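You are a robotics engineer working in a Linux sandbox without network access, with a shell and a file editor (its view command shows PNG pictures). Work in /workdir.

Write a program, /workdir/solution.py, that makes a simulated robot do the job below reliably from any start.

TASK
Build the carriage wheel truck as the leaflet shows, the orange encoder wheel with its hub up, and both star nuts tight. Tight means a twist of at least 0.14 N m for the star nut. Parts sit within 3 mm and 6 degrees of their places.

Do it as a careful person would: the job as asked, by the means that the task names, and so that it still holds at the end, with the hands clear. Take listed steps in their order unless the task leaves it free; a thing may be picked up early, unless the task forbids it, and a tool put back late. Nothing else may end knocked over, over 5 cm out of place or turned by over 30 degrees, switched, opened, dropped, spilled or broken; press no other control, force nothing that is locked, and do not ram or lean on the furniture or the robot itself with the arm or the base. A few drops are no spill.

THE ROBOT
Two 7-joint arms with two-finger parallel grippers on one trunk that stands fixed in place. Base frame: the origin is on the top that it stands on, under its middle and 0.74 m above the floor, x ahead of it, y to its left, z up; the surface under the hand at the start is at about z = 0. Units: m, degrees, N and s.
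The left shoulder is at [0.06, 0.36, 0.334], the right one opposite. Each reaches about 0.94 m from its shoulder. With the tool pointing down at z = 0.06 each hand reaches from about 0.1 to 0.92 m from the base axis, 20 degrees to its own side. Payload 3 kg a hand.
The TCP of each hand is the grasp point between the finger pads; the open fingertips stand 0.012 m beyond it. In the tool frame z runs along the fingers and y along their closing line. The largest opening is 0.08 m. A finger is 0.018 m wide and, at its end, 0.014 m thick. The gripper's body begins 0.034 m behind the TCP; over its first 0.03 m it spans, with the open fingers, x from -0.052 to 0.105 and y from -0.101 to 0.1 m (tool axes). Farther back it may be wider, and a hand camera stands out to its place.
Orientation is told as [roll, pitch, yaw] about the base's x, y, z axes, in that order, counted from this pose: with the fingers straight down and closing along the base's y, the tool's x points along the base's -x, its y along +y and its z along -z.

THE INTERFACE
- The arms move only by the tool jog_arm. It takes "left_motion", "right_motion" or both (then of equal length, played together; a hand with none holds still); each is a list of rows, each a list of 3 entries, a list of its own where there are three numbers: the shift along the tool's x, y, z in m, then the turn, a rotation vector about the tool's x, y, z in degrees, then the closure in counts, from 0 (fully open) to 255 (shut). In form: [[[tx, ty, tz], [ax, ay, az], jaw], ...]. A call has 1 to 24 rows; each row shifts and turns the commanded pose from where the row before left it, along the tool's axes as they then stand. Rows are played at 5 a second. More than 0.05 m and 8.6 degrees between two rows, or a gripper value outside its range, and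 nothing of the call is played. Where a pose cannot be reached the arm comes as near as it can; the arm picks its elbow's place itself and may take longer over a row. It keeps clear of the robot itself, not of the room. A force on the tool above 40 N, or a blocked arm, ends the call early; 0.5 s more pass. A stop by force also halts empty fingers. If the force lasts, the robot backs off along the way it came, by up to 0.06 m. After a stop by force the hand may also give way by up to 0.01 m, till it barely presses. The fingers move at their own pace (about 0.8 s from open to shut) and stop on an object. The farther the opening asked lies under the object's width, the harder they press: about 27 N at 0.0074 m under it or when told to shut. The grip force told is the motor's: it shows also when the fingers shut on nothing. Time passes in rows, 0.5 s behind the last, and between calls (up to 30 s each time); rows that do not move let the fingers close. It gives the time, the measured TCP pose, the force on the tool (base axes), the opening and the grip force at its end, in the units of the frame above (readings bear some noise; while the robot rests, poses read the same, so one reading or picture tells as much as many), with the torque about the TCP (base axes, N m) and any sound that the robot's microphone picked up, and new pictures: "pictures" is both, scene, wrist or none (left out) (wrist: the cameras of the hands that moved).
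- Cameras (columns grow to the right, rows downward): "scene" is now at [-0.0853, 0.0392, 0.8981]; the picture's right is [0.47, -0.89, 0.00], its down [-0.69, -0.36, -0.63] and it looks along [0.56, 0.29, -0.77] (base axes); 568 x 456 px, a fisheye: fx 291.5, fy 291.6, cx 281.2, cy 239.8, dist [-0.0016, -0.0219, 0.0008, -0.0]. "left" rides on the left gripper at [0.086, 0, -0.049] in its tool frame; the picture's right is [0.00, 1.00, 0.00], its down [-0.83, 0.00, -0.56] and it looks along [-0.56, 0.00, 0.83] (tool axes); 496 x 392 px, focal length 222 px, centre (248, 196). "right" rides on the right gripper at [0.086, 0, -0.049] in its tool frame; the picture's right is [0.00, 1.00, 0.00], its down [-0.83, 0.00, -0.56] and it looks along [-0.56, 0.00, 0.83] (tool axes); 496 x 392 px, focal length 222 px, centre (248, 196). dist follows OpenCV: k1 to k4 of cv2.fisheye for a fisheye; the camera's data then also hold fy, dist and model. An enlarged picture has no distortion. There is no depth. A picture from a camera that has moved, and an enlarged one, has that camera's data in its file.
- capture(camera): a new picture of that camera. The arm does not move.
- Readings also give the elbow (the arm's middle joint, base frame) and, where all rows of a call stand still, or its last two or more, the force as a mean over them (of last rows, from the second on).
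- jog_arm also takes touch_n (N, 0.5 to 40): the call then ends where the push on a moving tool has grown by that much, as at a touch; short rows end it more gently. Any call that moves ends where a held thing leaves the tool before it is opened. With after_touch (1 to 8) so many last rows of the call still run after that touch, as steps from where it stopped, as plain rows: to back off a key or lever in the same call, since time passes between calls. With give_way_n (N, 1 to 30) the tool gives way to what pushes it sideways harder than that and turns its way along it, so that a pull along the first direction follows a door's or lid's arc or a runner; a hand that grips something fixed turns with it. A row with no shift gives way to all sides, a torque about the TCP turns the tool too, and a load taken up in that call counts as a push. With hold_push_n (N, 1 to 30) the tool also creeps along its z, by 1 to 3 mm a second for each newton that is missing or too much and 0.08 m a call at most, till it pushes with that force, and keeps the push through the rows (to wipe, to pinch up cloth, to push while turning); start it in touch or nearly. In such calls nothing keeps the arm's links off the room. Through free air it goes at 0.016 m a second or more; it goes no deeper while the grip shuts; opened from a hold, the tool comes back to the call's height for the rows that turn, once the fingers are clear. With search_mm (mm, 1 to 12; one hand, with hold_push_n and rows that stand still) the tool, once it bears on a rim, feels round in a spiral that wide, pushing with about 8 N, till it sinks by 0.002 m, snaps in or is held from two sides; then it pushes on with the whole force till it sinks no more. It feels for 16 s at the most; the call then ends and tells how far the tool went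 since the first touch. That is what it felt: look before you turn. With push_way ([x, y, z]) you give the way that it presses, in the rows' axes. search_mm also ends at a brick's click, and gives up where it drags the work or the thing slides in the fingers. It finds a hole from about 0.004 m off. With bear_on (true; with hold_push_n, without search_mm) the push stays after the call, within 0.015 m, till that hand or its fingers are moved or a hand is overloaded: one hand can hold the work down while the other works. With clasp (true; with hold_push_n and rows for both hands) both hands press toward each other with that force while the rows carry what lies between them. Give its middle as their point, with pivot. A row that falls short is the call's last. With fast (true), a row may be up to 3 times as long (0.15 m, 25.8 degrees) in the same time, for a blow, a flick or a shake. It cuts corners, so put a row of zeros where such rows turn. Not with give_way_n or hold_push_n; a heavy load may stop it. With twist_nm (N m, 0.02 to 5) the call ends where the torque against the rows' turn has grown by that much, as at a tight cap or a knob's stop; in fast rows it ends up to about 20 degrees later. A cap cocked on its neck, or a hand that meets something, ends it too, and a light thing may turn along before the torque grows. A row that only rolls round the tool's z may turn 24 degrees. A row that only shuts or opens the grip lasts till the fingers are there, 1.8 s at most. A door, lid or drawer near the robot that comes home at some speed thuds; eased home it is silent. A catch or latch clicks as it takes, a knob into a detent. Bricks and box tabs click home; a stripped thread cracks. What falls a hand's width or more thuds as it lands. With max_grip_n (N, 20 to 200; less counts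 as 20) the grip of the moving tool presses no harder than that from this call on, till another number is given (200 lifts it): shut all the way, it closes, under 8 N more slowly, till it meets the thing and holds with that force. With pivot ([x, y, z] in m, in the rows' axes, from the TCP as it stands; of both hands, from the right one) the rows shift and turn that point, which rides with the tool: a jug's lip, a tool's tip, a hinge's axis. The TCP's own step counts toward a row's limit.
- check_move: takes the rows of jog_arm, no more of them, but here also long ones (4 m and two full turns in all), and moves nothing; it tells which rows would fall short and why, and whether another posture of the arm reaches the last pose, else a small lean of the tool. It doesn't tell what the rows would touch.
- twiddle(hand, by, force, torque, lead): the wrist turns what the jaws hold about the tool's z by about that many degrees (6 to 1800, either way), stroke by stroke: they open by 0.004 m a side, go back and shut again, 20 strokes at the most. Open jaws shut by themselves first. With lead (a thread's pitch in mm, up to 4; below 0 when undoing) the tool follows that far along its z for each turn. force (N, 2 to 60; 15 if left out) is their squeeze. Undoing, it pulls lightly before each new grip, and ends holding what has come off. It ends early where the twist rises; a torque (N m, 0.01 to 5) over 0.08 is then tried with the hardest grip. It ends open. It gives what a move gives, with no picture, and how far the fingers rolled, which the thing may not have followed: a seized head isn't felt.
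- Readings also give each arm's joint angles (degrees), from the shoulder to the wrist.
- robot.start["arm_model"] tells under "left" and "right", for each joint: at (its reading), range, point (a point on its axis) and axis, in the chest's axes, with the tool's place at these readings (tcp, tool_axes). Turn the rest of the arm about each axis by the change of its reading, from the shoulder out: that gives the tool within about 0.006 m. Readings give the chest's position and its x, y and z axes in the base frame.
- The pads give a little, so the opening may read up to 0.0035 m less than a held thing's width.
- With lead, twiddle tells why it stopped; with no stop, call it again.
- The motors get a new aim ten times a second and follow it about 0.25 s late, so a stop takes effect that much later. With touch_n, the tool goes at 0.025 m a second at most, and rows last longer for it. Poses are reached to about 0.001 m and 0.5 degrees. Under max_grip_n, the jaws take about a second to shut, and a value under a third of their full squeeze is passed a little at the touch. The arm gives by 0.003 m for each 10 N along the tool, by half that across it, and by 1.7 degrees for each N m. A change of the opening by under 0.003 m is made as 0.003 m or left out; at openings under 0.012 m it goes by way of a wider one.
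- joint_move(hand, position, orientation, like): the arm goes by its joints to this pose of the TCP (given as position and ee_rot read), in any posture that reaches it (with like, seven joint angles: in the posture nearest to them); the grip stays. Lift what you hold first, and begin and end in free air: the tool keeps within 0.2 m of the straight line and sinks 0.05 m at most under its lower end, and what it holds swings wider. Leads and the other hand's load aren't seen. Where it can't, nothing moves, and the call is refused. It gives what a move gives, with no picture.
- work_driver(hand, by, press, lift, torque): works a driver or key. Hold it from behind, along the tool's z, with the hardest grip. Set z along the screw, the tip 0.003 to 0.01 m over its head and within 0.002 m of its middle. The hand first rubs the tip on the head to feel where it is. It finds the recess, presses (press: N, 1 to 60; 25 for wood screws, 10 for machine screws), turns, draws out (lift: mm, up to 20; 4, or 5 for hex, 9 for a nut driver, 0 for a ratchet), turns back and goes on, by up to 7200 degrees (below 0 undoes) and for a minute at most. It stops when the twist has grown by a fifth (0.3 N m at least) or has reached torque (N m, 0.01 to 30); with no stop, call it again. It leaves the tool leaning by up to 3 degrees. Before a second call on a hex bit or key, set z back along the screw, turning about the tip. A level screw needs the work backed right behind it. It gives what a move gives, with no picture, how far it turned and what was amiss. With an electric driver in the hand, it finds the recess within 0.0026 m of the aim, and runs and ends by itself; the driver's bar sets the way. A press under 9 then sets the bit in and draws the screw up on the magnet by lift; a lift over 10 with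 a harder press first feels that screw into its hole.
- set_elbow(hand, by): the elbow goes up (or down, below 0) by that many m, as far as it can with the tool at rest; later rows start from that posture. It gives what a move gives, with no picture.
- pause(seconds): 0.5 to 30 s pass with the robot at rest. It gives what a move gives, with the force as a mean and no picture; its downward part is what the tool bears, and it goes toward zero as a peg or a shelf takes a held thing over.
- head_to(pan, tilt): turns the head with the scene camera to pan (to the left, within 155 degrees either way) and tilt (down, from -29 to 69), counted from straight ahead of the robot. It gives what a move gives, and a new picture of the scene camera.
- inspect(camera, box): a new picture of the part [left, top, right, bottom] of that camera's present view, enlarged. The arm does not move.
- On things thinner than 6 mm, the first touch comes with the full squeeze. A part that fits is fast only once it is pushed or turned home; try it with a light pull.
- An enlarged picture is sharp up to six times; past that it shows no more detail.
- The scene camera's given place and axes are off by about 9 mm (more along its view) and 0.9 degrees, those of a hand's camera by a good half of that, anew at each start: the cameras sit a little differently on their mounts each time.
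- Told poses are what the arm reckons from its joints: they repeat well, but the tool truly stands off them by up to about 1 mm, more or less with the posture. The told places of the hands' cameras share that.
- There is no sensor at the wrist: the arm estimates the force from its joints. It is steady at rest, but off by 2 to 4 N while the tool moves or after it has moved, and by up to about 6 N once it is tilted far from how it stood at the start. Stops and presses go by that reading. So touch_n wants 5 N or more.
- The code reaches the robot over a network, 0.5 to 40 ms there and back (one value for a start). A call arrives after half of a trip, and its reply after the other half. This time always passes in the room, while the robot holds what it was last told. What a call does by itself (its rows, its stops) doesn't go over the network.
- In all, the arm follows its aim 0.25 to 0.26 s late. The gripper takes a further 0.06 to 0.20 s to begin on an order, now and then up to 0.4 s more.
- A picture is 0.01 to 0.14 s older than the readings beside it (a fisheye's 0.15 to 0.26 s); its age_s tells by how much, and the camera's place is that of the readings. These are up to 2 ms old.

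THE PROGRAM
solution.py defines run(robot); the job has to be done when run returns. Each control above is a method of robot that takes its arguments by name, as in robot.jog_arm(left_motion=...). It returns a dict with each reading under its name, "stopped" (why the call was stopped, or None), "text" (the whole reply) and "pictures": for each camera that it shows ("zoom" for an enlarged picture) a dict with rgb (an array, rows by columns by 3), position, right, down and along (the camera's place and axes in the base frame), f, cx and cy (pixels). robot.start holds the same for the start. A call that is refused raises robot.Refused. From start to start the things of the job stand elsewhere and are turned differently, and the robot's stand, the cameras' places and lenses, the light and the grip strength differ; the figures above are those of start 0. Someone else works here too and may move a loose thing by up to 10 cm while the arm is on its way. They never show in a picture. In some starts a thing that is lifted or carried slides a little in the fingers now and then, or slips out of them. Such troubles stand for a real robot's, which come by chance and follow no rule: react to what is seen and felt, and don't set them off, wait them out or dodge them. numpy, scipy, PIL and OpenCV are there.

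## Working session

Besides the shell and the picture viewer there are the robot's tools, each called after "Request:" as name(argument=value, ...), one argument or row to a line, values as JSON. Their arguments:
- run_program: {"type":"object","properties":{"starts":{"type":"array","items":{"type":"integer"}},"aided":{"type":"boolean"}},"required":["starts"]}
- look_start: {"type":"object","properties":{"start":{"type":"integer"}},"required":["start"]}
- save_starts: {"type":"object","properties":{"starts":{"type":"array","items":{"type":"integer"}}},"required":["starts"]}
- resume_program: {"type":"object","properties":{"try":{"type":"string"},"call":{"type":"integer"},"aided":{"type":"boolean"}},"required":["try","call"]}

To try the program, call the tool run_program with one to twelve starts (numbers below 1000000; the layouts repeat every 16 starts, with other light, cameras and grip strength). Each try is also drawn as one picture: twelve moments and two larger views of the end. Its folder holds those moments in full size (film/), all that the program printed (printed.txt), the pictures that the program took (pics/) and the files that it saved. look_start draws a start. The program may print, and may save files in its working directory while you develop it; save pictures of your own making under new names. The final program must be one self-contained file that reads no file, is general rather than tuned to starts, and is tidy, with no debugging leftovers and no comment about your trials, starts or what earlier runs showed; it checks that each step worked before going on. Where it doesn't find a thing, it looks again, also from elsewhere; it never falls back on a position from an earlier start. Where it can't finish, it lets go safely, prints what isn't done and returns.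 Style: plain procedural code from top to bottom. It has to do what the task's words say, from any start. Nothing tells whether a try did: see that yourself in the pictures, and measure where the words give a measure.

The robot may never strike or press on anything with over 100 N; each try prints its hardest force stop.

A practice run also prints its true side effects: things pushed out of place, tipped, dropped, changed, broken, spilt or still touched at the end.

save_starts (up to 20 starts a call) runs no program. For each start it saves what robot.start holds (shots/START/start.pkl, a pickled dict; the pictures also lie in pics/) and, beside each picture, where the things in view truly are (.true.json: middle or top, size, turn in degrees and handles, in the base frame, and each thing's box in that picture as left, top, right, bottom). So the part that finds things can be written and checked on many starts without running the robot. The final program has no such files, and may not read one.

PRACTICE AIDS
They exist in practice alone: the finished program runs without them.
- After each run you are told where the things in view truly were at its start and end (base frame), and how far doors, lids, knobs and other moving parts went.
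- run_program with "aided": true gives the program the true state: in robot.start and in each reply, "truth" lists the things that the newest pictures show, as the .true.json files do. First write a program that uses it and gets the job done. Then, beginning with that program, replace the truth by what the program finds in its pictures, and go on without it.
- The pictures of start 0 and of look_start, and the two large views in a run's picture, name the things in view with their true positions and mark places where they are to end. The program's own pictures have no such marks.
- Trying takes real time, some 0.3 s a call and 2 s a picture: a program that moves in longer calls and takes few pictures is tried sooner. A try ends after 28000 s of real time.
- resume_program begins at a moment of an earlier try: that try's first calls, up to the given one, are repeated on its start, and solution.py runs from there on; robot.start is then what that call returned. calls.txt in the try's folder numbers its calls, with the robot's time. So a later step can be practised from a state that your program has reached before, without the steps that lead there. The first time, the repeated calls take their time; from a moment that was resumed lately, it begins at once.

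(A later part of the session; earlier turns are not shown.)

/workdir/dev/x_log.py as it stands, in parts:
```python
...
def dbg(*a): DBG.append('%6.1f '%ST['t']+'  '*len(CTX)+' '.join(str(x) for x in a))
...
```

Request:
run_program(
  starts=[13,6,0,1],
  aided=true,
)

```text
start 13: the program ran to its end; ended at 1062 s after 1013 calls; force stops 1, the hardest at 46 N; side effects: none; picture: runs/017_start13/film.png
truly, at the start (base frame, m): truck plate middle [0.27, -0.023, 0.038], turned -88.0 degrees; brass spacer middle [0.441, 0.19, 0.005], turned -42.0 degrees; grooved wheel middle [0.387, 0.122, 0.009], turned -180.0 degrees; brass spacer middle [0.428, -0.195, 0.005], turned -180.0 degrees; grooved wheel middle [0.154, 0.019, 0.009], turned -131.0 degrees; encoder wheel middle [0.398, -0.259, 0.013], turned -172.0 degrees; keeper bar middle [0.412, -0.064, 0.005], turned -77.0 degrees; star nut middle [0.307, 0.352, 0.008], turned 7.0 degrees; star nut middle [0.357, -0.42, 0.008], turned 146.0 degrees; leaflet middle [0.64, -0.038, 0.133], turned -90.0 degrees
truly, at the end (base frame, m): truck plate middle [0.27, -0.023, 0.038], turned -88.0 degrees; brass spacer middle [0.267, 0.057, 0.047], turned -5.0 degrees; grooved wheel middle [0.272, -0.103, 0.033], turned 175.0 degrees; brass spacer middle [0.272, -0.103, 0.047], turned -91.0 degrees; grooved wheel middle [0.267, 0.057, 0.033], turned -86.0 degrees; encoder wheel middle [0.398, -0.259, 0.013], turned -172.0 degrees; keeper bar middle [0.412, -0.064, 0.005], turned -77.0 degrees; star nut middle [0.307, 0.352, 0.008], turned 7.0 degrees; star nut middle [0.357, -0.42, 0.008], turned 146.0 degrees; leaflet middle [0.64, -0.038, 0.133], turned -90.0 degrees
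78 spacer is on
122 spacer is on
164 wheel is on
218 wheel is on
239 spacer: the stud is out of reach with this grip
281 spacer: the stud is out of reach with this grip
333 spacer is on
353 spacer: the stud is out of reach with this grip
391 spacer: the stud is out of reach with this grip
425 spacer: the stud is out of reach with this grip
484 spacer is on
547 encoder: no encoder was where it had been seen
623 encoder: no encoder was where it had been seen
696 encoder: no encoder was where it had been seen
770 encoder: no encoder was where it had been seen
840 encoder: no encoder was where it had been seen
911 encoder: no encoder was where it had been seen
987 encoder: no encoder was where it had been seen
1062 encoder: no encoder was where it had been seen
1062 not done
real 874 cpu 194 pics 155 checks 113 calls 1013

start 6: the program ran to its end; ended at 943 s after 870 calls; force stops 0; side effects: none; picture: runs/017_start6/film.png
truly, at the start (base frame, m): truck plate middle [0.3, -0.072, 0.038], turned -90.0 degrees; brass spacer middle [0.449, -0.157, 0.005], turned -98.0 degrees; grooved wheel middle [0.288, 0.133, 0.009], turned -64.0 degrees; brass spacer middle [0.491, -0.171, 0.005], turned -114.0 degrees; grooved wheel middle [0.188, -0.126, 0.009], turned -113.0 degrees; encoder wheel middle [0.29, -0.32, 0.013], turned -85.0 degrees; keeper bar middle [0.463, 0.165, 0.005], turned 101.0 degrees; star nut middle [0.204, 0.198, 0.008], turned 128.0 degrees; star nut middle [0.324, -0.399, 0.008], turned 58.0 degrees; leaflet middle [0.649, -0.022, 0.133], turned -85.0 degrees
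truly, at the end (base frame, m): truck plate middle [0.3, -0.072, 0.038], turned -90.0 degrees; brass spacer middle [0.3, 0.009, 0.047], turned 141.0 degrees; grooved wheel middle [0.299, -0.152, 0.033], turned -59.0 degrees; brass spacer middle [0.299, -0.152, 0.047], turned -53.0 degrees; grooved wheel middle [0.3, 0.008, 0.033], turned -70.0 degrees; encoder wheel middle [0.29, -0.32, 0.013], turned -85.0 degrees; keeper bar middle [0.463, 0.165, 0.005], turned 101.0 degrees; star nut middle [0.204, 0.198, 0.008], turned 128.0 degrees; star nut middle [0.324, -0.399, 0.008], turned 58.0 degrees; eyelet bar middle [0.42, 0.85, 0.014], turned -96.0 degrees; leaflet middle [0.649, -0.022, 0.133], turned -85.0 degrees
60 spacer is on
97 spacer is on
137 wheel is on
182 wheel is on
227 spacer is on
246 spacer: the stud is out of reach with this grip
307 spacer is on
382 encoder: no encoder was where it had been seen
461 encoder: no encoder was where it had been seen
543 encoder: no encoder was where it had been seen
627 encoder: no encoder was where it had been seen
706 encoder: no encoder was where it had been seen
785 encoder: no encoder was where it had been seen
863 encoder: no encoder was where it had been seen
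943 encoder: no encoder was where it had been seen
943 not done
real 772 cpu 186 pics 132 checks 94 calls 870

start 0: the program ran to its end; ended at 1097 s after 990 calls; force stops 0; side effects: none; picture: runs/017_start0/film.png
truly, at the start (base frame, m): truck plate middle [0.318, 0.087, 0.038], turned -88.0 degrees; grooved wheel middle [0.435, 0.226, 0.009], turned 141.0 degrees; brass spacer middle [0.501, -0.175, 0.005], turned -76.0 degrees; grooved wheel middle [0.3, -0.136, 0.009], turned -40.0 degrees; encoder wheel middle [0.282, -0.368, 0.013], turned 124.0 degrees; keeper bar middle [0.446, -0.015, 0.005], turned 113.0 degrees; star nut middle [0.193, 0.124, 0.008], turned 74.0 degrees; star nut middle [0.139, 0.008, 0.008], turned -166.0 degrees; leaflet middle [0.619, 0.202, 0.133], turned -89.0 degrees
truly, at the end (base frame, m): truck plate middle [0.318, 0.087, 0.038], turned -88.0 degrees; brass spacer middle [0.314, 0.168, 0.047], turned 161.0 degrees; grooved wheel middle [0.32, 0.008, 0.033], turned 77.0 degrees; grooved wheel middle [0.315, 0.167, 0.033], turned -44.0 degrees; encoder wheel middle [0.282, -0.368, 0.013], turned 124.0 degrees; keeper bar middle [0.446, -0.015, 0.005], turned 113.0 degrees; star nut middle [0.193, 0.124, 0.008], turned 74.0 degrees; star nut middle [0.139, 0.008, 0.008], turned -166.0 degrees
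84 spacer is on
131 spacer is on
174 wheel is on
210 wheel is on
233 spacer: the stud is out of reach with this grip
274 spacer: the stud is out of reach with this grip
333 spacer is on
364 spacer: the stud is out of reach with this grip
393 spacer: the stud is out of reach with this grip
429 spacer: the stud is out of reach with this grip
474 spacer is on
542 encoder: no encoder was where it had been seen
626 encoder: no encoder was where it had been seen
709 encoder: no encoder was where it had been seen
788 encoder: no encoder was where it had been seen
862 encoder: no encoder was where it had been seen
938 encoder: no encoder was where it had been seen
1019 encoder: no encoder was where it had been seen
1097 encoder: no encoder was where it had been seen
1097 not done
real 895 cpu 194 pics 156 checks 107 calls 990

start 1: the program ran to its end; ended at 1335 s after 1256 calls; force stops 0; side effects: none; picture: runs/017_start1/film.png
truly, at the start (base frame, m): truck plate middle [0.259, -0.104, 0.038], turned 47.0 degrees; brass spacer middle [0.405, -0.156, 0.005], turned -43.0 degrees; grooved wheel middle [0.168, 0.067, 0.009], turned -2.0 degrees; brass spacer middle [0.456, -0.137, 0.005], turned 37.0 degrees; brass spacer middle [0.415, -0.23, 0.005], turned 14.0 degrees; grooved wheel middle [0.352, -0.293, 0.009], turned 151.0 degrees; encoder wheel middle [0.301, -0.412, 0.013], turned -66.0 degrees; keeper bar middle [0.441, 0.01, 0.005], turned -101.0 degrees; star nut middle [0.352, 0.18, 0.008], turned 168.0 degrees; star nut middle [0.25, -0.334, 0.008], turned -177.0 degrees; leaflet middle [0.647, -0.066, 0.133], turned -89.0 degrees
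truly, at the end (base frame, m): truck plate middle [0.259, -0.104, 0.038], turned 47.0 degrees; grooved wheel middle [0.205, -0.163, 0.033], turned -25.0 degrees; brass spacer middle [0.313, -0.046, 0.047], turned -51.0 degrees; grooved wheel middle [0.313, -0.044, 0.033], turned 168.0 degrees; encoder wheel middle [0.301, -0.412, 0.013], turned -66.0 degrees; keeper bar middle [0.441, 0.01, 0.005], turned -101.0 degrees; star nut middle [0.352, 0.18, 0.008], turned 168.0 degrees; star nut middle [0.25, -0.334, 0.008], turned -177.0 degrees; eyelet bar middle [0.42, 0.85, 0.014], turned -96.0 degrees
58 spacer: the stud is out of reach with this grip
122 spacer is on
181 spacer is on
204 wheel: the stud is out of reach with this grip
232 wheel: the wheel is no longer there
282 wheel is on
316 wheel is on
334 spacer: the stud is out of reach with this grip
372 spacer: the stud is out of reach with this grip
400 spacer: the stud is out of reach with this grip
437 spacer: the stud is out of reach with this grip
482 spacer is on
505 spacer: the stud is out of reach with this grip
544 spacer: the stud is out of reach with this grip
570 spacer: the stud is out of reach with this grip
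608 spacer: the stud is out of reach with this grip
639 spacer: the plate could not be measured
687 spacer: the plate could not be measured
687 spacer is on
768 encoder: no encoder was where it had been seen
852 encoder: no encoder was where it had been seen
931 encoder: no encoder was where it had been seen
1013 encoder: no encoder was where it had been seen
1095 encoder: no encoder was where it had been seen
1174 encoder: no encoder was where it had been seen
1254 encoder: no encoder was where it had been seen
1335 encoder: no encoder was where it had been seen
1335 not done
real 1016 cpu 192 pics 201 checks 180 calls 1256
```

```bash
cd /workdir; ls runs | tail; cut -c1-330 runs/017_start13/dbg.txt | head -230
```

```text
011_start13
012_start13
013_start13
014_start13
015_start13
016_start13
017_start0
017_start1
017_start13
017_start6
   9.7 survey
  10.7   stock -1 enc(394,-248)1.8 whe(388,127)3.9 whe(157,27)3.6 nut(305,355)2.8 nut(350,-404)2.8 spa(437,194)3.3 spa(423,-185)3.2 spa(330,-248)3.2 spa(221,242)2.9 bar(409,-57)2.2
  21.1 calibrated right [-1.55  0.76 -1.34] [ 0.31  0.04 -0.32] v2 sh 
  23.3   goto right [321.0 -14.7 135.0 y1.7 l0.0] of 59 checks 1
  24.3 plate right [268.87 -23.31  -0.38] 91.93 v3 sh 0.94 0.94
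  24.3 pick ('spacer', -1)
  29.1   goto right [436.4 186.2 14.0 y25.4 l0.0] of 48 checks 2
  30.2   stock 4 whe(387,120)3.8 spa(438,188)3.0
  30.2   part True spacer [439.77 189.34  -0.09] 0.0 v5 sh 1.00
  33.1   part True spacer [438.75 188.77   0.37] -0.0 v6 sh 1.00
  34.9   aim [ 0.45  0.23 -0.07]
  39.3   held True [ 1.26  0.11 13.36] lean 1.0 skew -25.50 w 0.0161 v7 sh 1.00
  41.0 put_on right ('spacer', -1)
  42.7     goto right [320.3 -22.3 135.0 y1.9 l0.0] of 58 checks 3
  43.7   plate right [268.74 -23.53  -0.33] 91.97 v8 sh 0.94 0.94
  43.7   held True [ 1.01  0.07 13.5 ] lean 1.3 skew -25.51 w 0.0161 v9 sh 0.89
  43.7   thread_on right ('spacer', -1)
  46.6     goto right [271.8 -102.2 47.0 y80.5 l1.3] of 21 checks 4
  48.4     held True [ 1.36  0.17 13.33] lean 1.6 skew -25.51 w 0.0161 v10 sh 0.87
  62.1     aim [-0.01  0.17 -0.07]
  63.1     !!  ['stopped in row 2 (right hand): the force on the tool changed by as much as was asked'] [('[271.7 -101.7 89.6 y80.4 l1.3]', 0.0161, [0.2, -2.5, -0.4])]
  72.2     !!  ['stops so far: 1, the hardest at 46 N', 'stopped in row 2 (right hand): the force on the tool passed its limit at 46 N (the readings are from after the stop); the commanded pose is now the measured one'] [('[271.4 -103.5 41.5 y80.4 l1.3]', 0.0161, [1.3, -0.4, 0.8])]
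  72.2   let_go right
  73.1     !!  ['stops so far: 1, the hardest at 46 N'] [('[271.4 -103.4 41.5 y80.4 l1.3]', 0.0261, [1.4, 0.3, 1.2])]
  74.2     !!  ['stops so far: 1, the hardest at 46 N'] [('[270.8 -103.3 120.3 y80.4 l1.2]', 0.0261, [0.3, -1.9, -0.7])]
  77.0     !!  ['stops so far: 1, the hardest at 46 N'] [('[321.3 -22.9 134.5 y1.7 l0.1]', 0.0261, [1.6, -1.7, 0.1])]
  77.0   goto right [320.2 -22.5 135.0 y2.0 l0.0] of 58 checks 5
  78.0   !!  ['stops so far: 1, the hardest at 46 N'] [('[321.2 -23.0 134.4 y2.0 l0.0]', 0.0261, [1.6, -1.7, 0.1])]
  78.0 plate right [269.19 -23.64  -0.72] 91.99 v11 sh 0.93 0.94
  78.0 seat spacer 0.60 v12 sh 0.81
  78.0 >>> spacer is on
  78.0 pick ('spacer', 1)
  80.9   !!  ['stops so far: 1, the hardest at 46 N'] [('[321.2 -22.9 134.4 y2.0 l0.0]', 0.0301, [1.6, -1.6, 0.2])]
  82.8     !!  ['stops so far: 1, the hardest at 46 N'] [('[343.9 -254.0 119.4 y6.1 l15.1]', 0.0301, [-1.2, -0.2, 0.8])]
  82.8   goto right [329.4 -255.8 15.9 y6.1 l15.0] of 57 checks 12
  83.8   !!  ['stops so far: 1, the hardest at 46 N'] [('[344.3 -253.5 119.5 y6.1 l15.0]', 0.0301, [-1.0, -0.7, 1.1])]
  83.8   stock 13 enc(397,-261)1.7 spa(333,-260)2.6
  83.8   part True spacer [ 334.16 -259.43   -0.18] 0.0 v14 sh 1.00
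  85.2   !!  ['stops so far: 1, the hardest at 46 N'] [('[349.9 -257.7 73.8 y6.1 l15.1]', 0.0301, [-0.2, -0.6, 0.8])]
  85.9   !!  ['stops so far: 1, the hardest at 46 N'] [('[343.1 -257.7 50.2 y6.2 l15.1]', 0.0301, [0.1, -1.0, -0.8])]
  86.9   !!  ['stops so far: 1, the hardest at 46 N'] [('[342.6 -258.0 49.8 y6.2 l15.1]', 0.0301, [0.5, -1.1, 0.1])]
  86.9   part True spacer [ 333.49 -258.88    0.51] -0.0 v15 sh 1.00
  86.9   aim [ 0.11 -0.09 -0.44]
  89.3   !!  ['stops so far: 1, the hardest at 46 N'] [('[334.2 -260.2 17.0 y6.1 l15.1]', 0.0301, [0.6, -1.0, 2.4])]
  90.4   !!  ['stops so far: 1, the hardest at 46 N'] [('[334.2 -260.2 17.0 y6.1 l15.1]', 0.0158, [0.8, -1.0, 2.6])]
  91.4   !!  ['stops so far: 1, the hardest at 46 N'] [('[334.2 -260.2 17.0 y6.1 l15.1]', 0.0158, [0.8, -0.9, 2.5])]
  91.4   held True [-2.7   0.07 15.59] lean 15.6 skew -6.10 w 0.0158 v16 sh 1.00
  92.1   !!  ['stops so far: 1, the hardest at 46 N'] [('[340.8 -258.0 45.1 y6.1 l15.0]', 0.0158, [-0.5, 0.4, 0.3])]
  93.0   !!  ['stops so far: 1, the hardest at 46 N'] [('[345.1 -253.9 119.9 y6.1 l15.0]', 0.0158, [1.2, -3.5, 0.0])]
  93.0 put_on right ('spacer', 1)
  94.9       !!  ['stops so far: 1, the hardest at 46 N'] [('[320.5 -22.8 135.5 y2.1 l0.0]', 0.0158, [-0.4, -1.5, 0.4])]
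  94.9     goto right [320.6 -22.6 135.0 y2.0 l0.0] of 58 checks 13
  96.0     !!  ['stops so far: 1, the hardest at 46 N'] [('[320.5 -22.7 135.4 y2.0 l-0.0]', 0.0158, [-0.7, -1.7, 0.4])]
  96.0   plate right [269.02 -23.48  -0.29] 91.88 v17 sh 0.94 0.94
  96.0   held True [-3.17  0.05 15.91] lean 15.6 skew -6.10 w 0.0158 v18 sh 0.98
  96.0   thread_on right ('spacer', 1)
  98.4       !!  ['stops so far: 1, the hardest at 46 N'] [('[267.9 57.7 120.1 y63.5 l15.3]', 0.0158, [2.0, -1.4, 0.0])]
  98.4     goto right [267.0 57.6 47.0 y63.6 l15.6] of 21 checks 14
  99.2     !!  ['stops so far: 1, the hardest at 46 N'] [('[265.1 57.2 99.5 y64.1 l15.7]', 0.0158, [-0.7, -1.6, -0.1])]
 100.2     !!  ['stops so far: 1, the hardest at 46 N'] [('[265.4 57.0 99.7 y64.0 l15.7]', 0.0158, [-0.9, -1.9, -0.2])]
 100.2     held True [-3.09  0.03 15.89] lean 15.6 skew -6.11 w 0.0158 v19 sh 1.00
 100.9       !!  ['stops so far: 1, the hardest at 46 N'] [('[267.1 57.2 96.9 y64.0 l15.7]', 0.0158, [0.5, -0.9, 2.0])]
 101.9       !!  ['stops so far: 1, the hardest at 46 N'] [('[267.1 57.2 97.1 y64.0 l15.7]', 0.0158, [0.7, -0.9, 2.0])]
 102.6       !!  ['stops so far: 1, the hardest at 46 N'] [('[267.1 58.2 95.2 y63.9 l15.8]', 0.0158, [1.2, -1.8, 1.2])]
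 103.6       !!  ['stops so far: 1, the hardest at 46 N'] [('[267.0 58.2 95.3 y64.0 l15.7]', 0.0158, [1.2, -1.8, 1.0])]
 104.3       !!  ['stops so far: 1, the hardest at 46 N'] [('[267.0 58.2 95.3 y64.0 l15.7]', 0.0158, [1.0, -1.8, 1.1])]
 105.3       !!  ['stops so far: 1, the hardest at 46 N'] [('[267.0 58.2 95.2 y64.0 l15.7]', 0.0158, [1.1, -1.9, 1.2])]
 106.1       !!  ['stops so far: 1, the hardest at 46 N'] [('[267.2 57.0 94.1 y64.0 l15.7]', 0.0158, [0.4, -1.3, 0.9])]
 107.1       !!  ['stops so far: 1, the hardest at 46 N'] [('[267.2 57.0 94.2 y64.0 l15.7]', 0.0158, [0.4, -1.3, 0.9])]
 107.8       !!  ['stops so far: 1, the hardest at 46 N'] [('[267.0 58.1 95.2 y64.1 l15.7]', 0.0158, [0.8, -0.6, 0.5])]
 108.8       !!  ['stops so far: 1, the hardest at 46 N'] [('[267.0 58.1 95.2 y64.0 l15.7]', 0.0158, [0.9, -0.6, 0.5])]
 109.5       !!  ['stops so far: 1, the hardest at 46 N'] [('[267.1 57.4 95.2 y64.0 l15.7]', 0.0158, [1.3, -1.7, -0.9])]
 110.5       !!  ['stops so far: 1, the hardest at 46 N'] [('[267.1 57.4 95.2 y64.0 l15.7]', 0.0158, [1.4, -1.7, -0.8])]
 111.2       !!  ['stops so far: 1, the hardest at 46 N'] [('[267.1 57.4 95.2 y64.0 l15.7]', 0.0158, [1.3, -1.6, -0.7])]
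 112.2       !!  ['stops so far: 1, the hardest at 46 N'] [('[267.1 57.4 95.2 y64.0 l15.7]', 0.0158, [1.4, -1.6, -0.7])]
 112.9       !!  ['stops so far: 1, the hardest at 46 N'] [('[267.1 57.4 95.2 y64.0 l15.7]', 0.0158, [1.5, -1.6, -0.8])]
 113.9       !!  ['stops so far: 1, the hardest at 46 N'] [('[267.1 57.4 95.2 y64.0 l15.7]', 0.0158, [1.4, -1.7, -0.8])]
 113.9     aim [ 0.12 -0.27  0.36]
 117.0     !!  ['stops so far: 1, the hardest at 46 N'] [('[266.4 57.7 45.5 y64.0 l15.7]', 0.0158, [-1.0, -2.6, 1.7])]
 117.0   let_go right
 118.0     !!  ['stops so far: 1, the hardest at 46 N'] [('[266.4 57.8 45.5 y64.0 l15.7]', 0.0259, [-0.8, -2.3, 1.9])]
 118.9     !!  ['stops so far: 1, the hardest at 46 N'] [('[266.7 57.0 119.5 y64.0 l15.6]', 0.0259, [2.1, 0.0, 0.3])]
 121.2     !!  ['stops so far: 1, the hardest at 46 N'] [('[320.2 -22.6 136.0 y1.8 l0.4]', 0.0259, [0.9, -0.5, 0.9])]
 121.2   goto right [320.5 -22.5 135.0 y1.9 l0.0] of 58 checks 15
 122.2   !!  ['stops so far: 1, the hardest at 46 N'] [('[320.3 -22.6 136.0 y1.8 l0.4]', 0.0259, [0.3, 0.6, -0.3])]
 122.2 plate right [269.01 -23.69  -0.45] 91.93 v20 sh 0.94 0.94
 122.2 seat spacer 0.88 v21 sh 0.82
 122.2 >>> spacer is on
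 122.2 pick ('wheel', -1)
 124.8   !!  ['stops so far: 1, the hardest at 46 N'] [('[320.2 -22.6 136.0 y1.8 l0.4]', 0.0638, [0.2, 0.6, -0.2])]
 127.7     !!  ['stops so far: 1, the hardest at 46 N'] [('[387.7 121.4 119.6 y85.9 l0.3]', 0.0638, [-0.6, -1.9, 2.2])]
 127.7   goto right [387.4 120.2 14.0 y85.7 l0.0] of 69 checks 16
 128.8   !!  ['stops so far: 1, the hardest at 46 N'] [('[387.7 121.2 119.7 y85.7 l0.2]', 0.0638, [-0.6, -1.9, 2.3])]
 128.8   stock 22 whe(386,126)2.8
 128.8   part True wheel [386.38 121.31  -0.1 ] 4.0 v23 sh 1.00
 130.0   !!  ['stops so far: 1, the hardest at 46 N'] [('[386.0 121.1 73.8 y85.7 l-0.2]', 0.0638, [0.1, -1.2, 0.4])]
 130.7   !!  ['stops so far: 1, the hardest at 46 N'] [('[386.9 121.4 48.5 y85.6 l-0.1]', 0.0638, [2.1, -1.0, 0.9])]
 131.7   !!  ['stops so far: 1, the hardest at 46 N'] [('[386.7 121.4 48.9 y85.6 l-0.2]', 0.0638, [2.1, -0.9, 0.9])]
 131.7   part True wheel [386.13 120.69  -0.19] 9.1 v24 sh 0.62
 132.5     !!  ['stops so far: 1, the hardest at 46 N'] [('[386.5 120.2 49.1 y85.6 l-0.2]', 0.0638, [1.2, -0.4, -0.1])]
 133.5     !!  ['stops so far: 1, the hardest at 46 N'] [('[386.6 120.3 49.1 y85.6 l-0.2]', 0.0638, [1.2, -0.5, 0.0])]
 134.2     !!  ['stops so far: 1, the hardest at 46 N'] [('[386.5 120.3 49.1 y85.6 l-0.2]', 0.0638, [1.3, -0.4, -0.1])]
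 135.2     !!  ['stops so far: 1, the hardest at 46 N'] [('[386.5 120.3 49.1 y85.6 l-0.2]', 0.0638, [1.2, -0.5, 0.0])]
 135.2   aim [ 0.37 -0.39  0.29]
 137.5   !!  ['stops so far: 1, the hardest at 46 N'] [('[385.5 121.1 13.8 y85.7 l-0.2]', 0.0638, [-1.0, -1.5, 1.2])]
 139.1   !!  ['stops so far: 1, the hardest at 46 N'] [('[385.5 121.1 13.8 y85.7 l-0.2]', 0.0512, [-1.3, -1.7, 1.2])]
 140.1   !!  ['stops so far: 1, the hardest at 46 N'] [('[385.5 121.1 13.8 y85.7 l-0.2]', 0.0512, [-1.2, -1.6, 1.2])]
 140.1   held True [-0.91  0.07 14.58] lean -0.9 skew -76.60 w 0.0512 v25 sh 0.76
 140.9   !!  ['stops so far: 1, the hardest at 46 N'] [('[386.9 121.0 43.8 y85.7 l0.4]', 0.0512, [1.8, -1.4, -2.4])]
 141.9   !!  ['stops so far: 1, the hardest at 46 N'] [('[387.8 120.1 120.1 y85.8 l-0.1]', 0.0512, [0.4, -1.2, -0.3])]
 141.9 put_on right ('wheel', -1)
 144.9       !!  ['stops so far: 1, the hardest at 46 N'] [('[320.5 -22.3 134.9 y2.2 l0.1]', 0.0512, [1.3, 0.6, 0.6])]
 144.9     goto right [320.5 -22.7 135.0 y1.9 l0.0] of 58 checks 17
 145.9     !!  ['stops so far: 1, the hardest at 46 N'] [('[320.6 -22.2 135.1 y1.8 l0.1]', 0.0512, [1.1, -0.1, 0.1])]
 145.9   plate right [269.07 -23.26  -0.46] 91.98 v26 sh 0.94 0.94
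 145.9   held True [-1.3   0.   14.88] lean -1.2 skew -76.59 w 0.0512 v27 sh 0.84
 145.9   thread_on right ('wheel', -1)
 148.8       !!  ['stops so far: 1, the hardest at 46 N'] [('[271.1 -105.8 120.5 y80.5 l-1.0]', 0.0512, [1.3, 0.5, -0.7])]
 148.8     goto right [271.6 -104.8 47.0 y80.5 l-1.2] of 21 checks 18
 149.5     !!  ['stops so far: 1, the hardest at 46 N'] [('[272.5 -104.1 98.2 y80.4 l-1.0]', 0.0512, [0.8, -2.9, 0.7])]
 150.5     !!  ['stops so far: 1, the hardest at 46 N'] [('[272.3 -104.2 98.0 y80.4 l-1.0]', 0.0512, [0.7, -2.8, 0.6])]
 150.5     held True [-1.37  0.09 15.01] lean -1.3 skew -76.60 w 0.0512 v28 sh 0.74
 151.5       !!  ['stops so far: 1, the hardest at 46 N'] [('[272.0 -104.6 94.7 y80.4 l-1.5]', 0.0512, [1.2, -1.9, 0.2])]
 152.5       !!  ['stops so far: 1, the hardest at 46 N'] [('[271.9 -104.4 94.8 y80.4 l-1.5]', 0.0512, [1.0, -1.7, 0.4])]
 153.2       !!  ['stops so far: 1, the hardest at 46 N'] [('[271.8 -105.2 94.7 y80.4 l-1.5]', 0.0512, [0.1, -1.8, 0.6])]
 154.2       !!  ['stops so far: 1, the hardest at 46 N'] [('[271.8 -105.1 94.7 y80.4 l-1.5]', 0.0512, [0.1, -1.9, 0.5])]
 154.2     aim [ 0.11 -0.13  1.19]
 157.3     !!  ['stops so far: 1, the hardest at 46 N'] [('[271.2 -104.8 46.7 y80.5 l-1.6]', 0.0512, [0.7, 2.0, 1.9])]
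 157.3   let_go right
 158.7     !!  ['stops so far: 1, the hardest at 46 N'] [('[271.3 -105.3 46.3 y80.5 l-1.1]', 0.0602, [0.3, -0.6, 0.4])]
 160.0     !!  ['stops so far: 1, the hardest at 46 N'] [('[270.6 -106.2 120.1 y80.7 l-1.5]', 0.0602, [1.1, -0.4, -0.2])]
 162.7     !!  ['stops so far: 1, the hardest at 46 N'] [('[321.6 -22.2 134.2 y1.8 l0.2]', 0.0602, [-1.2, -1.4, 0.5])]
 162.7   goto right [320.5 -22.2 135.0 y2.0 l0.0] of 58 checks 19
 163.8   !!  ['stops so far: 1, the hardest at 46 N'] [('[321.4 -22.0 134.4 y2.0 l0.2]', 0.0602, [-1.0, -1.6, 1.0])]
 163.8 plate right [269.05 -23.4   -0.34] 91.92 v29 sh 0.85 0.85
 163.8 seat wheel -0.89 v30 sh 0.89
 163.8 >>> wheel is on
 163.8 pick ('wheel', 1)
 166.4   !!  ['stops so far: 1, the hardest at 46 N'] [('[358.8 -120.0 299.7 y38.5 l-0.3]', 0.0602, [-0.5, -1.2, 0.4])]
 170.0   !!  ['stops so far: 1, the hardest at 46 N'] [('[329.8 -700.2 422.8 y-45.1 l-0.3]', 0.0602, [-0.4, -0.7, -0.5])]
 174.3   !!  ['stops so far: 1, the hardest at 46 N'] [('[360.9 120.2 300.6 y-38.4 l0.0]', 0.08, [-0.3, -0.7, 0.2])]
 175.8     !!  ['stops so far: 1, the hardest at 46 N'] [('[359.8 120.2 300.4 y-38.4 l0.1]', 0.08, [0.0, -0.6, 0.6])]
 176.8     !!  ['stops so far: 1, the hardest at 46 N'] [('[359.9 120.2 300.4 y-38.4 l0.0]', 0.08, [0.1, -0.5, 0.8])]
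 176.8   calibrated left [-0.16  1.06 -1.42] [-0.1  -0.19  0.38] v33 sh 
 178.4   !!  ['stops so far: 1, the hardest at 46 N'] [('[359.9 120.2 300.4 y-38.4 l0.0]', 0.064, [0.0, -0.6, 0.4])]
 181.6     !!  ['stops so far: 1, the hardest at 46 N'] [('[155.9 19.4 119.5 y-134.5 l0.1]', 0.064, [-0.3, -0.3, 0.6])]
 181.6   goto left [156.4 19.2 14.0 y-134.2 l0.0] of 25 checks 21
 182.6   !!  ['stops so far: 1, the hardest at 46 N'] [('[156.1 19.6 119.8 y-134.3 l-0.0]', 0.064, [-0.3, -0.5, 0.4])]
 182.6   stock 34 whe(151,15)1.5
 182.6   part True wheel [154.81  18.96  -0.06] 2.1 v35 sh 0.98
 183.8   !!  ['stops so far: 1, the hardest at 46 N'] [('[154.5 19.9 73.5 y-134.2 l-0.2]', 0.064, [0.6, -0.5, 1.8])]
 184.6   !!  ['stops so far: 1, the hardest at 46 N'] [('[155.5 18.5 48.9 y-134.3 l0.2]', 0.064, [-0.2, 0.2, -0.1])]
 185.6   !!  ['stops so far: 1, the hardest at 46 N'] [('[155.7 18.9 49.0 y-134.2 l0.2]', 0.064, [-0.3, 0.1, 0.2])]
 185.6   part True wheel [154.59  19.15  -0.09] 6.7 v36 sh 0.84
 186.3     !!  ['stops so far: 1, the hardest at 46 N'] [('[154.6 18.6 48.8 y-134.2 l0.2]', 0.064, [0.2, 0.2, 0.2])]
 187.3     !!  ['stops so far: 1, the hardest at 46 N'] [('[154.7 18.6 48.8 y-134.2 l0.2]', 0.064, [0.3, 0.1, 0.3])]
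 187.3   aim [ 0.11 -0.55 -0.11]
 189.7   !!  ['stops so far: 1, the hardest at 46 N'] [('[154.2 19.4 14.4 y-134.2 l0.2]', 0.064, [-1.6, -1.1, 1.3])]
 191.1   !!  ['stops so far: 1, the hardest at 46 N'] [('[154.2 19.3 14.4 y-134.2 l0.1]', 0.0513, [-1.8, -1.0, 1.6])]
 192.1   !!  ['stops so far: 1, the hardest at 46 N'] [('[154.2 19.3 14.4 y-134.2 l0.2]', 0.0513, [-1.9, -0.8, 1.4])]
 192.1   held True [-0.73 -0.07 14.42] lean -0.6 skew -39.06 w 0.0513 v37 sh 0.77
 192.8   !!  ['stops so far: 1, the hardest at 46 N'] [('[154.8 19.3 43.8 y-134.2 l0.1]', 0.0513, [-1.2, 0.4, -1.7])]
 193.7   !!  ['stops so far: 1, the hardest at 46 N'] [('[156.6 19.1 120.1 y-134.2 l0.2]', 0.0513, [-0.1, -0.1, 0.2])]
 193.7 put_on left ('wheel', 1)
 195.5       !!  ['stops so far: 1, the hardest at 46 N'] [('[216.2 -24.9 134.9 y-178.1 l-0.3]', 0.0513, [-1.2, -0.4, 0.4])]
 195.5     goto left [216.2 -24.1 135.0 y-178.1 l0.0] of 60 checks 22
 196.5     !!  ['stops so far: 1, the hardest at 46 N'] [('[216.0 -24.9 135.0 y-178.0 l-0.2]', 0.0513, [-1.0, -0.4, 0.1])]
 196.5   plate left [271.01 -23.35   0.67] 92.25 v38 sh 0.69 0.77
 196.5   held True [-0.87 -0.14 14.55] lean -0.8 skew -39.07 w 0.0513 v39 sh 0.87
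 196.5   thread_on left ('wheel', 1)
 200.0       !!  ['stops so far: 1, the hardest at 46 N'] [('[268.0 57.5 120.2 y-85.7 l-0.6]', 0.0513, [-2.0, -1.6, 0.9])]
 200.0     goto left [267.9 57.7 47.0 y-85.6 l-0.8] of 21 checks 23
 200.7     !!  ['stops so far: 1, the hardest at 46 N'] [('[268.6 58.2 99.7 y-85.6 l-0.6]', 0.0513, [-1.8, -0.7, 0.1])]
 201.7     !!  ['stops so far: 1, the hardest at 46 N'] [('[268.4 58.3 99.4 y-85.7 l-0.6]', 0.0513, [-1.8, -0.4, 0.1])]
 201.7     held True [-0.8  -0.1  14.58] lean -1.0 skew -39.07 w 0.0513 v40 sh 0.79
 202.5       !!  ['stops so far: 1, the hardest at 46 N'] [('[268.4 57.3 96.0 y-85.7 l-0.6]', 0.0513, [-1.5, -0.1, 0.2])]
 203.5       !!  ['stops so far: 1, the hardest at 46 N'] [('[268.4 57.3 96.1 y-85.7 l-0.6]', 0.0513, [-1.5, -0.3, 0.1])]
 204.2       !!  ['stops so far: 1, the hardest at 46 N'] [('[268.3 57.4 94.8 y-85.7 l-0.6]', 0.0513, [-2.2, -0.3, 0.0])]
 205.2       !!  ['stops so far: 1, the hardest at 46 N'] [('[268.3 57.4 94.9 y-85.7 l-0.6]', 0.0513, [-2.0, -0.2, 0.0])]
 205.9       !!  ['stops so far: 1, the hardest at 46 N'] [('[267.7 58.1 94.6 y-85.7 l-0.6]', 0.0513, [-1.5, -0.5, 0.6])]
 206.9       !!  ['stops so far: 1, the hardest at 46 N'] [('[267.7 58.2 94.5 y-85.7 l-0.6]', 0.0513, [-1.5, -0.4, 0.8])]
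 207.6       !!  ['stops so far: 1, the hardest at 46 N'] [('[267.5 57.5 94.1 y-85.7 l-0.6]', 0.0513, [-1.6, -0.1, 0.7])]
 208.6       !!  ['stops so far: 1, the hardest at 46 N'] [('[267.7 57.6 94.3 y-85.7 l-0.6]', 0.0513, [-1.6, -0.2, 0.8])]
 208.6     aim [-0.22  0.06  0.06]
 211.8     !!  ['stops so far: 1, the hardest at 46 N'] [('[268.0 56.6 45.7 y-85.7 l-0.7]', 0.0513, [-1.2, -1.1, 1.8])]
 211.8   let_go left
 212.7     !!  ['stops so far: 1, the hardest at 46 N'] [('[268.0 56.7 45.7 y-85.7 l-0.7]', 0.0603, [-1.3, -1.2, 2.5])]
 213.6     !!  ['stops so far: 1, the hardest at 46 N'] [('[267.3 57.1 120.0 y-85.7 l-0.8]', 0.0603, [0.2, -0.5, -0.9])]
 216.7     !!  ['stops so far: 1, the hardest at 46 N'] [('[219.0 -24.7 135.0 y-177.7 l-0.4]', 0.0603, [-0.2, 0.9, 0.4])]
 216.7   goto left [218.2 -24.4 135.0 y-177.8 l0.0] of 60 checks 24
 217.7   !!  ['stops so far: 1, the hardest at 46 N'] [('[219.0 -24.7 135.0 y-177.7 l-0.4]', 0.0603, [0.2, 0.6, 0.3])]
 217.7 plate left [270.74 -23.01   0.78] 92.25 v41 sh 0.67 0.67
 217.7 seat wheel -0.32 v42 sh 0.89
 217.7 >>> wheel is on
 217.7 pick ('spacer', -1)
 220.1   !!  ['stops so far: 1, the hardest at 46 N'] [('[219.0 -24.7 135.0 y-177.7 l-0.4]', 0.0302, [0.2, 0.5, 0.5])]
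 223.2     !!  ['stops so far: 1, the hardest at 46 N'] [('[422.2 -193.1 120.9 y-86.6 l0.2]', 0.0302, [-1.2, -1.1, 2.1])]
 223.2   goto left [422.4 -192.8 14.0 y-86.8 l0.0] of 40 checks 25
 224.2   !!  ['stops so far: 1, the hardest at 46 N'] [('[422.5 -192.4 120.8 y-86.8 l0.1]', 0.0302, [-1.2, -1.4, 2.0])]
 224.2   stock 43 enc(399,-261)1.8 spa(429,-193)3.2
 224.2   part True spacer [ 429.39 -194.17    0.65] -2.0 v44 sh 1.00
 225.4   !!  ['stops so far: 1, the hardest at 46 N'] [('[429.0 -194.6 74.2 y-86.8 l-0.4]', 0.0302, [0.0, -0.6, 1.6])]
 226.1   !!  ['stops so far: 1, the hardest at 46 N'] [('[430.0 -193.8 48.6 y-86.7 l0.3]', 0.0302, [-0.2, 1.1, 1.3])]
 227.1   !!  ['stops so far: 1, the hardest at 46 N'] [('[429.7 -194.0 48.6 y-86.8 l0.4]', 0.0302, [-0.9, 0.5, 0.4])]
 227.1   part True spacer [ 429.39 -193.8     1.07] -1.4 v45 sh 0.78
 227.9     !!  ['stops so far: 1, the hardest at 46 N'] [('[429.5 -194.1 49.8 y-86.8 l0.4]', 0.0302, [-1.1, 0.2, -0.2])]
 228.9     !!  ['stops so far: 1, the hardest at 46 N'] [('[429.5 -194.1 49.8 y-86.8 l0.4]', 0.0302, [-1.1, 0.2, -0.3])]
 228.9   aim [ 0.11 -0.3  -0.27]
 231.2   !!  ['stops so far: 1, the hardest at 46 N'] [('[429.1 -193.8 15.4 y-86.8 l0.3]', 0.0302, [-0.9, -0.6, 0.9])]
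 232.1   !!  ['stops so far: 1, the hardest at 46 N'] [('[429.2 -193.8 15.5 y-86.8 l0.3]', 0.017, [-0.8, -0.9, 1.0])]
 233.1   !!  ['stops so far: 1, the hardest at 46 N'] [('[429.2 -193.8 15.5 y-86.8 l0.3]', 0.017, [-0.8, -1.0, 1.2])]
 233.1   held True [ 0.97 -0.03 13.41] lean 0.6 skew 85.42 w 0.017 v46 sh 0.70
 233.8   !!  ['stops so far: 1, the hardest at 46 N'] [('[429.2 -194.2 43.3 y-86.8 l-0.1]', 0.017, [-0.4, -0.3, 0.6])]
 234.8   !!  ['stops so far: 1, the hardest at 46 N'] [('[422.9 -192.1 120.2 y-86.7 l-0.0]', 0.017, [-0.7, -0.7, 1.4])]
 234.8 put_on left ('spacer', -1)
 237.9       !!  ['stops so far: 1, the hardest at 46 N'] [('[217.5 -25.0 133.7 y-177.5 l0.0]', 0.017, [-0.3, -0.4, 1.3])]
 237.9     goto left [217.9 -24.0 135.0 y-177.8 l0.0] of 60 checks 26
 238.9     !!  ['stops so far: 1, the hardest at 46 N'] [('[217.8 -25.3 133.7 y-177.4 l0.1]', 0.017, [-0.2, -0.4, 1.2])]
 238.9   plate left [271.03 -23.05   1.01] 92.26 v47 sh 0.67 0.67
 238.9   held True [ 1.23 -0.08 12.92] lean 1.9 skew 85.42 w 0.017 v48 sh 0.86
 238.9   thread_on left ('spacer', -1)
 238.9     goto left None of 0 checks 26
 238.9 >>> spacer: the stud is out of reach with this grip
 238.9 recover
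 238.9   put_down left
 243.9       !!  ['stops so far: 1, the hardest at 46 N'] [('[392.1 119.4 120.2 y-21.4 l1.8]', 0.017, [-0.5, -1.5, -0.2])]
 243.9     goto left [391.6 119.5 12.9 y-21.0 l1.9] of 17 checks 27
 245.0     !!  ['stops so far: 1, the hardest at 46 N'] [('[391.7 119.5 32.7 y-20.9 l1.9]', 0.017, [-1.4, -0.8, 0.9])]
 246.9     !!  ['stops so far: 1, the hardest at 46 N', 'stopped in row 7 (left hand): the force on the tool changed by as much as was asked'] [('[391.8 119.6 15.0 y-20.9 l2.0]', 0.017, [-0.9, 1.0, 1.8])]
 246.9     let_go left
```

```bash
cd /workdir; cat > dev/d.sh <<'E'
#!/bin/bash
# d.sh run start [from to]
f=/workdir/runs/$(printf %03d $1)_start$2/dbg.txt
grep -v "!!  \['stops so far: [0-9]*, the hardest at [0-9]* N'\]" $f | awk -v a=${3:-0} -v b=${4:-1e9} '$1+0>=a && $1+0<=b || $1 !~ /^[0-9]/' | sed 's/  */ /g; s/the force on the tool changed by as much as was asked/TOUCH/; s/stopped in row/row/' | cut -c1-${W:-200}
E
chmod +x dev/d.sh; dev/d.sh 17 13 484 550; echo; dev/d.sh 17 1 24 60; dev/d.sh 17 1 181 235;  dev/d.sh 17 1 630 690; grep -h "TOUCH\|stopped" runs/017_start{0,1,6}/dbg.txt | sed 's/  */ /g; s/the force on the tool changed by as much as was asked/TOUCH/; s/stopped in row/row/' | cut -c1-160
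```

```text
 487.6 goto right [399.4 -260.8 25.0 y46.3 l0.0] of 75 checks 51
 488.6 stock 91 enc(397,-259)1.7
 488.6 part False encoder [ 397.37 -258.79 0. ] 0.0 v92 sh 0.27
 488.6 survey
 495.3 stock 92 enc(394,-256)1.8 nut(305,348)2.8 nut(351,-412)2.8 bar(408,-65)2.3
 506.7 goto right [394.0 -256.0 25.0 y47.3 l0.0] of 73 checks 53
 507.7 stock 93 enc(398,-259)1.7
 507.7 part False encoder [ 398. -259. 0.] 0.0 v94 sh 0.31
 507.7 survey
 514.9 stock 94 enc(394,-256)1.8 nut(351,-412)2.8 nut(305,348)2.8 bar(408,-65)2.3
 527.3 goto right [394.0 -256.0 25.0 y47.3 l0.0] of 73 checks 55
 528.3 stock 95 enc(398,-260)1.7
 528.3 part False encoder [ 398. -260. 0.] 0.0 v96 sh 0.33
 528.3 survey
 535.0 stock 96 enc(394,-256)1.8 nut(305,348)2.8 nut(351,-412)2.8 bar(408,-65)2.2
 546.1 goto right [394.0 -256.0 25.0 y47.3 l0.0] of 73 checks 57
 547.1 stock 97 enc(398,-259)1.7
 547.1 part False encoder [ 398. -259. 0.] 0.0 v98 sh 0.29
 547.1 >>> encoder: no encoder was where it had been seen
 547.1 recover
 547.1 pick ('encoder', 0)
 547.1 survey

 24.7 calibrated right [-5.8 0.52 1.02] [ 0.28 0.1 -0.11] v2 sh 
 28.8 goto right [209.3 -73.5 135.0 y138.2 l0.0] of 46 checks 1
 30.8 goto right [224.9 -71.2 135.0 y137.3 l0.0] of 48 checks 2
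 31.9 plate right [ 259.52 -103.78 0.22] 47.36 v4 sh 0.85 0.85
 31.9 pick ('spacer', -1)
 39.1 goto right [412.4 -227.4 14.0 y50.6 l0.0] of 72 checks 3
 40.1 stock 5 whe(351,-289)2.6 spa(454,-140)3.7 spa(403,-160)3.6 spa(413,-231)3.3
 40.1 part True spacer [ 414.77 -230.35 0.57] -1.4 v6 sh 1.00
 43.3 part True spacer [ 414.41 -230.59 0.78] 3.6 v7 sh 0.68
 47.0 aim [-0.21 -0.01 0.32]
 51.5 held True [ 1.68 -0.06 13.11] lean 0.6 skew -47.29 w 0.0168 v8 sh 0.82
 54.0 put_on right ('spacer', -1)
 57.1 goto right [225.1 -71.4 135.0 y137.4 l0.0] of 48 checks 4
 58.2 plate right [ 259.38 -103.43 0.39] 47.26 v9 sh 0.85 0.85
 58.2 held True [ 1.35 -0.03 13.24] lean 1.2 skew -47.29 w 0.0168 v10 sh 0.99
 58.2 thread_on right ('spacer', -1)
 58.2 goto right None of 9 checks 31
 58.2 >>> spacer: the stud is out of reach with this grip
 58.2 recover
 58.2 put_down right
 186.4 goto right [351.4 -289.4 14.0 y43.6 l0.0] of 66 checks 43
 187.4 stock 32 whe(352,-290)3.7 nut(260,-326)1.2
 187.4 part True wheel [ 352.59 -293.01 -0.16] 5.8 v33 sh 0.97
 191.6 part True wheel [ 352.57 -293.09 -0.29] -0.8 v34 sh 0.84
 191.6 aim [ 0.33 -0.11 -0.01]
 196.5 held True [-0.66 0.02 13.83] lean -0.8 skew -44.38 w 0.0499 v35 sh 0.86
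 199.3 put_on right ('wheel', -1)
 202.5 goto right [225.0 -71.3 135.0 y137.3 l0.0] of 48 checks 44
 203.5 plate right [ 259.37 -103.82 0.25] 47.41 v36 sh 0.85 0.85
 203.5 held True [-0.76 0.03 13.9 ] lean -0.9 skew -44.38 w 0.0499 v37 sh 0.82
 203.5 thread_on right ('wheel', -1)
 203.5 goto right None of 4 checks 56
 203.5 >>> wheel: the stud is out of reach with this grip
 203.5 recover
 203.5 put_down right
 207.3 goto right [359.5 -210.8 13.9 y56.6 l-0.9] of 21 checks 57
 211.4 !! ['row 7 (right hand): TOUCH'] [('[359.1 -211.0 13.2 y56.8 l-1.1]', 0.0499, [-0.3, -0.6, -0.5])]
 211.4 let_go right
 213.5 pick ('wheel', -1)
 227.8 goto left [169.4 67.6 14.0 y-99.5 l0.0] of 60 checks 59
 228.8 stock 38 whe(167,62)2.8
 228.8 part True wheel [167.96 66.94 -0.1 ] -5.3 v39 sh 1.00
 232.0 part False wheel [167.96 66.94 -0.1 ] -5.3 v40 sh 0.03
 232.0 >>> wheel: the wheel is no longer there
 232.0 recover
 233.0 pick ('wheel', -1)
 631.9 goto left [300.1 -137.1 135.0 y-42.4 l0.0] of 54 checks 105
 634.0 goto left [299.9 -138.3 135.0 y-42.0 l0.0] of 54 checks 106
 636.0 goto left [297.8 -140.7 135.0 y-42.1 l0.0] of 54 checks 107
 638.0 goto left [298.4 -140.2 135.0 y-42.3 l0.0] of 54 checks 108
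 639.0 >>> spacer: the plate could not be measured
 639.0 recover
 639.0 put_down left
 641.8 goto left [269.9 88.8 16.3 y-97.1 l29.7] of 19 checks 109
 644.9 !! ['row 7 (left hand): TOUCH'] [('[269.7 89.7 17.4 y-97.4 l29.8]', 0.0165, [0.3, -0.9, -0.4])]
 644.9 let_go left
 647.0 pick ('spacer', 1)
 649.4 goto left [270.0 90.0 16.9 y-97.1 l30.0] of 28 checks 110
 650.4 stock 126 nut(351,177)2.6 nut(360,-26)1.2 spa(271,90)2.8
 650.4 part True spacer [270.61 90.18 -0.12] -1.0 v127 sh 0.60
 653.6 part True spacer [270.36 90.46 0.87] 1.0 v128 sh 0.93
 653.6 aim [ 0.21 -0.49 -0.07]
 658.0 held True [-8.04 -0.07 14.52] lean 29.9 skew -81.76 w 0.0165 v129 sh 0.90
 659.9 put_on left ('spacer', 1)
 662.3 goto left [298.5 -139.8 135.0 y-42.0 l0.0] of 54 checks 111
 663.4 plate left [ 258.75 -103.74 0.44] 47.58 v130 sh 0.76 0.77
 663.4 held True [-8.36 -0.05 14.63] lean 30.1 skew -81.77 w 0.0165 v131 sh 0.88
 663.4 thread_on left ('spacer', 1)
 666.8 goto left [312.7 -44.8 59.3 y-133.0 l30.1] of 8 checks 112
 668.6 held True [-8.44 -0.06 14.67] lean 30.4 skew -81.78 w 0.0165 v132 sh 0.90
 672.2 aim [ 0.08 -0.04 0.64]
 674.8 let_go left
 680.3 goto left [299.9 -137.0 135.0 y-42.4 l0.0] of 54 checks 113
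 682.4 goto left [300.4 -137.8 135.0 y-42.3 l0.0] of 54 checks 114
 684.4 goto left [298.8 -139.5 135.0 y-42.2 l0.0] of 54 checks 115
 686.4 goto left [297.9 -140.4 135.0 y-42.3 l0.0] of 54 checks 116
 687.4 >>> spacer: the plate could not be measured
 687.4 recover
 687.4 >>> spacer is on
 687.4 pick ('encoder', 0)
 125.6 !! ['row 5 (left hand): TOUCH'] [('[315.8 165.4 82.2 y-67.3 l2.2]', 0.0161, [1.4, 3.1, 0.9])]
 240.1 !! ['row 7 (left hand): TOUCH'] [('[359.7 -121.5 14.0 y-103.1 l2.6]', 0.017, [2.2, 1.2, -1.2])]
 279.6 !! ['row 7 (right hand): TOUCH'] [('[330.5 -119.9 14.6 y71.7 l1.3]', 0.0161, [1.6, -1.0, -1.3])]
 327.2 !! ['row 10 (right hand): TOUCH'] [('[319.8 8.7 63.5 y85.0 l15.7]', 0.0155, [4.0, -1.8, -0.7])]
 370.0 !! ['row 7 (left hand): TOUCH'] [('[359.7 -120.9 16.5 y-88.0 l16.0]', 0.017, [0.6, 0.3, 0.3])]
 400.2 !! ['row 7 (left hand): TOUCH'] [('[360.4 -122.0 14.0 y-103.3 l3.3]', 0.0161, [1.4, -0.9, 0.1])]
 435.4 !! ['row 7 (right hand): TOUCH'] [('[330.5 -119.5 14.8 y71.6 l0.9]', 0.0161, [4.1, -0.8, 0.1])]
 467.9 !! ['row 10 (right hand): TOUCH'] [('[314.1 167.8 58.7 y94.6 l15.2]', 0.0161, [2.0, -2.2, -0.4])]
 65.7 !! ['row 7 (right hand): TOUCH'] [('[299.4 91.5 14.7 y91.8 l1.3]', 0.0168, [-0.7, -0.4, 1.0])]
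 111.1 !! ['row 3 (left hand): TOUCH'] [('[204.9 -164.2 90.4 y-104.7 l2.2]', 0.0168, [0.4, 0.2, 0.4])]
 116.3 !! ['the left tool went since the first touch: [0.0001, 0.0018, -0.0485]', 'row 2 (left hand): it sank and bears again, or is held from two sides; the co
 211.4 !! ['row 7 (right hand): TOUCH'] [('[359.1 -211.0 13.2 y56.8 l-1.1]', 0.0499, [-0.3, -0.6, -0.5])]
 339.5 !! ['row 7 (left hand): TOUCH'] [('[271.4 87.4 14.4 y-82.0 l1.8]', 0.0159, [0.4, -1.1, 0.9])]
 378.4 !! ['row 7 (right hand): TOUCH'] [('[390.1 -179.5 14.5 y58.9 l1.5]', 0.0171, [-1.1, -1.5, 1.0])]
 405.8 !! ['row 7 (right hand): TOUCH'] [('[390.3 -178.3 16.3 y73.8 l15.6]', 0.0168, [-0.4, -0.4, 1.3])]
 442.5 !! ['row 7 (left hand): TOUCH'] [('[270.2 87.9 16.5 y-82.3 l15.8]', 0.0159, [-1.9, -1.1, 0.4])]
 510.2 !! ['row 7 (left hand): TOUCH'] [('[271.2 88.8 15.1 y-82.1 l2.1]', 0.0159, [-1.0, -0.5, 1.0])]
 550.5 !! ['row 7 (right hand): TOUCH'] [('[389.4 -179.3 14.9 y58.6 l1.5]', 0.0168, [-0.8, -0.5, 0.4])]
 575.8 !! ['row 7 (right hand): TOUCH'] [('[388.9 -179.0 16.2 y73.4 l15.9]', 0.0168, [-1.6, -1.0, 0.1])]
 613.5 !! ['row 7 (left hand): TOUCH'] [('[270.0 89.9 16.9 y-81.9 l16.0]', 0.0157, [0.7, -1.5, -0.4])]
 644.9 !! ['row 7 (left hand): TOUCH'] [('[269.7 89.7 17.4 y-97.4 l29.8]', 0.0165, [0.3, -0.9, -0.4])]
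 54.3 !! ['row 4 (right hand): TOUCH'] [('[300.5 -150.4 85.7 y71.3 l1.4]', 0.0162, [1.7, -1.3, -0.1])]
 222.1 !! ['row 4 (right hand): TOUCH'] [('[300.3 -150.5 83.4 y56.5 l0.8]', 0.0162, [0.3, 0.2, -0.1])]
 250.9 !! ['row 7 (right hand): TOUCH'] [('[451.8 -58.3 14.6 y37.4 l1.2]', 0.0162, [1.7, -1.0, 1.7])]
 301.0 !! ['row 4 (left hand): TOUCH'] [('[299.8 7.0 83.1 y-85.9 l1.1]', 0.0171, [2.1, -1.8, -0.1])]
```

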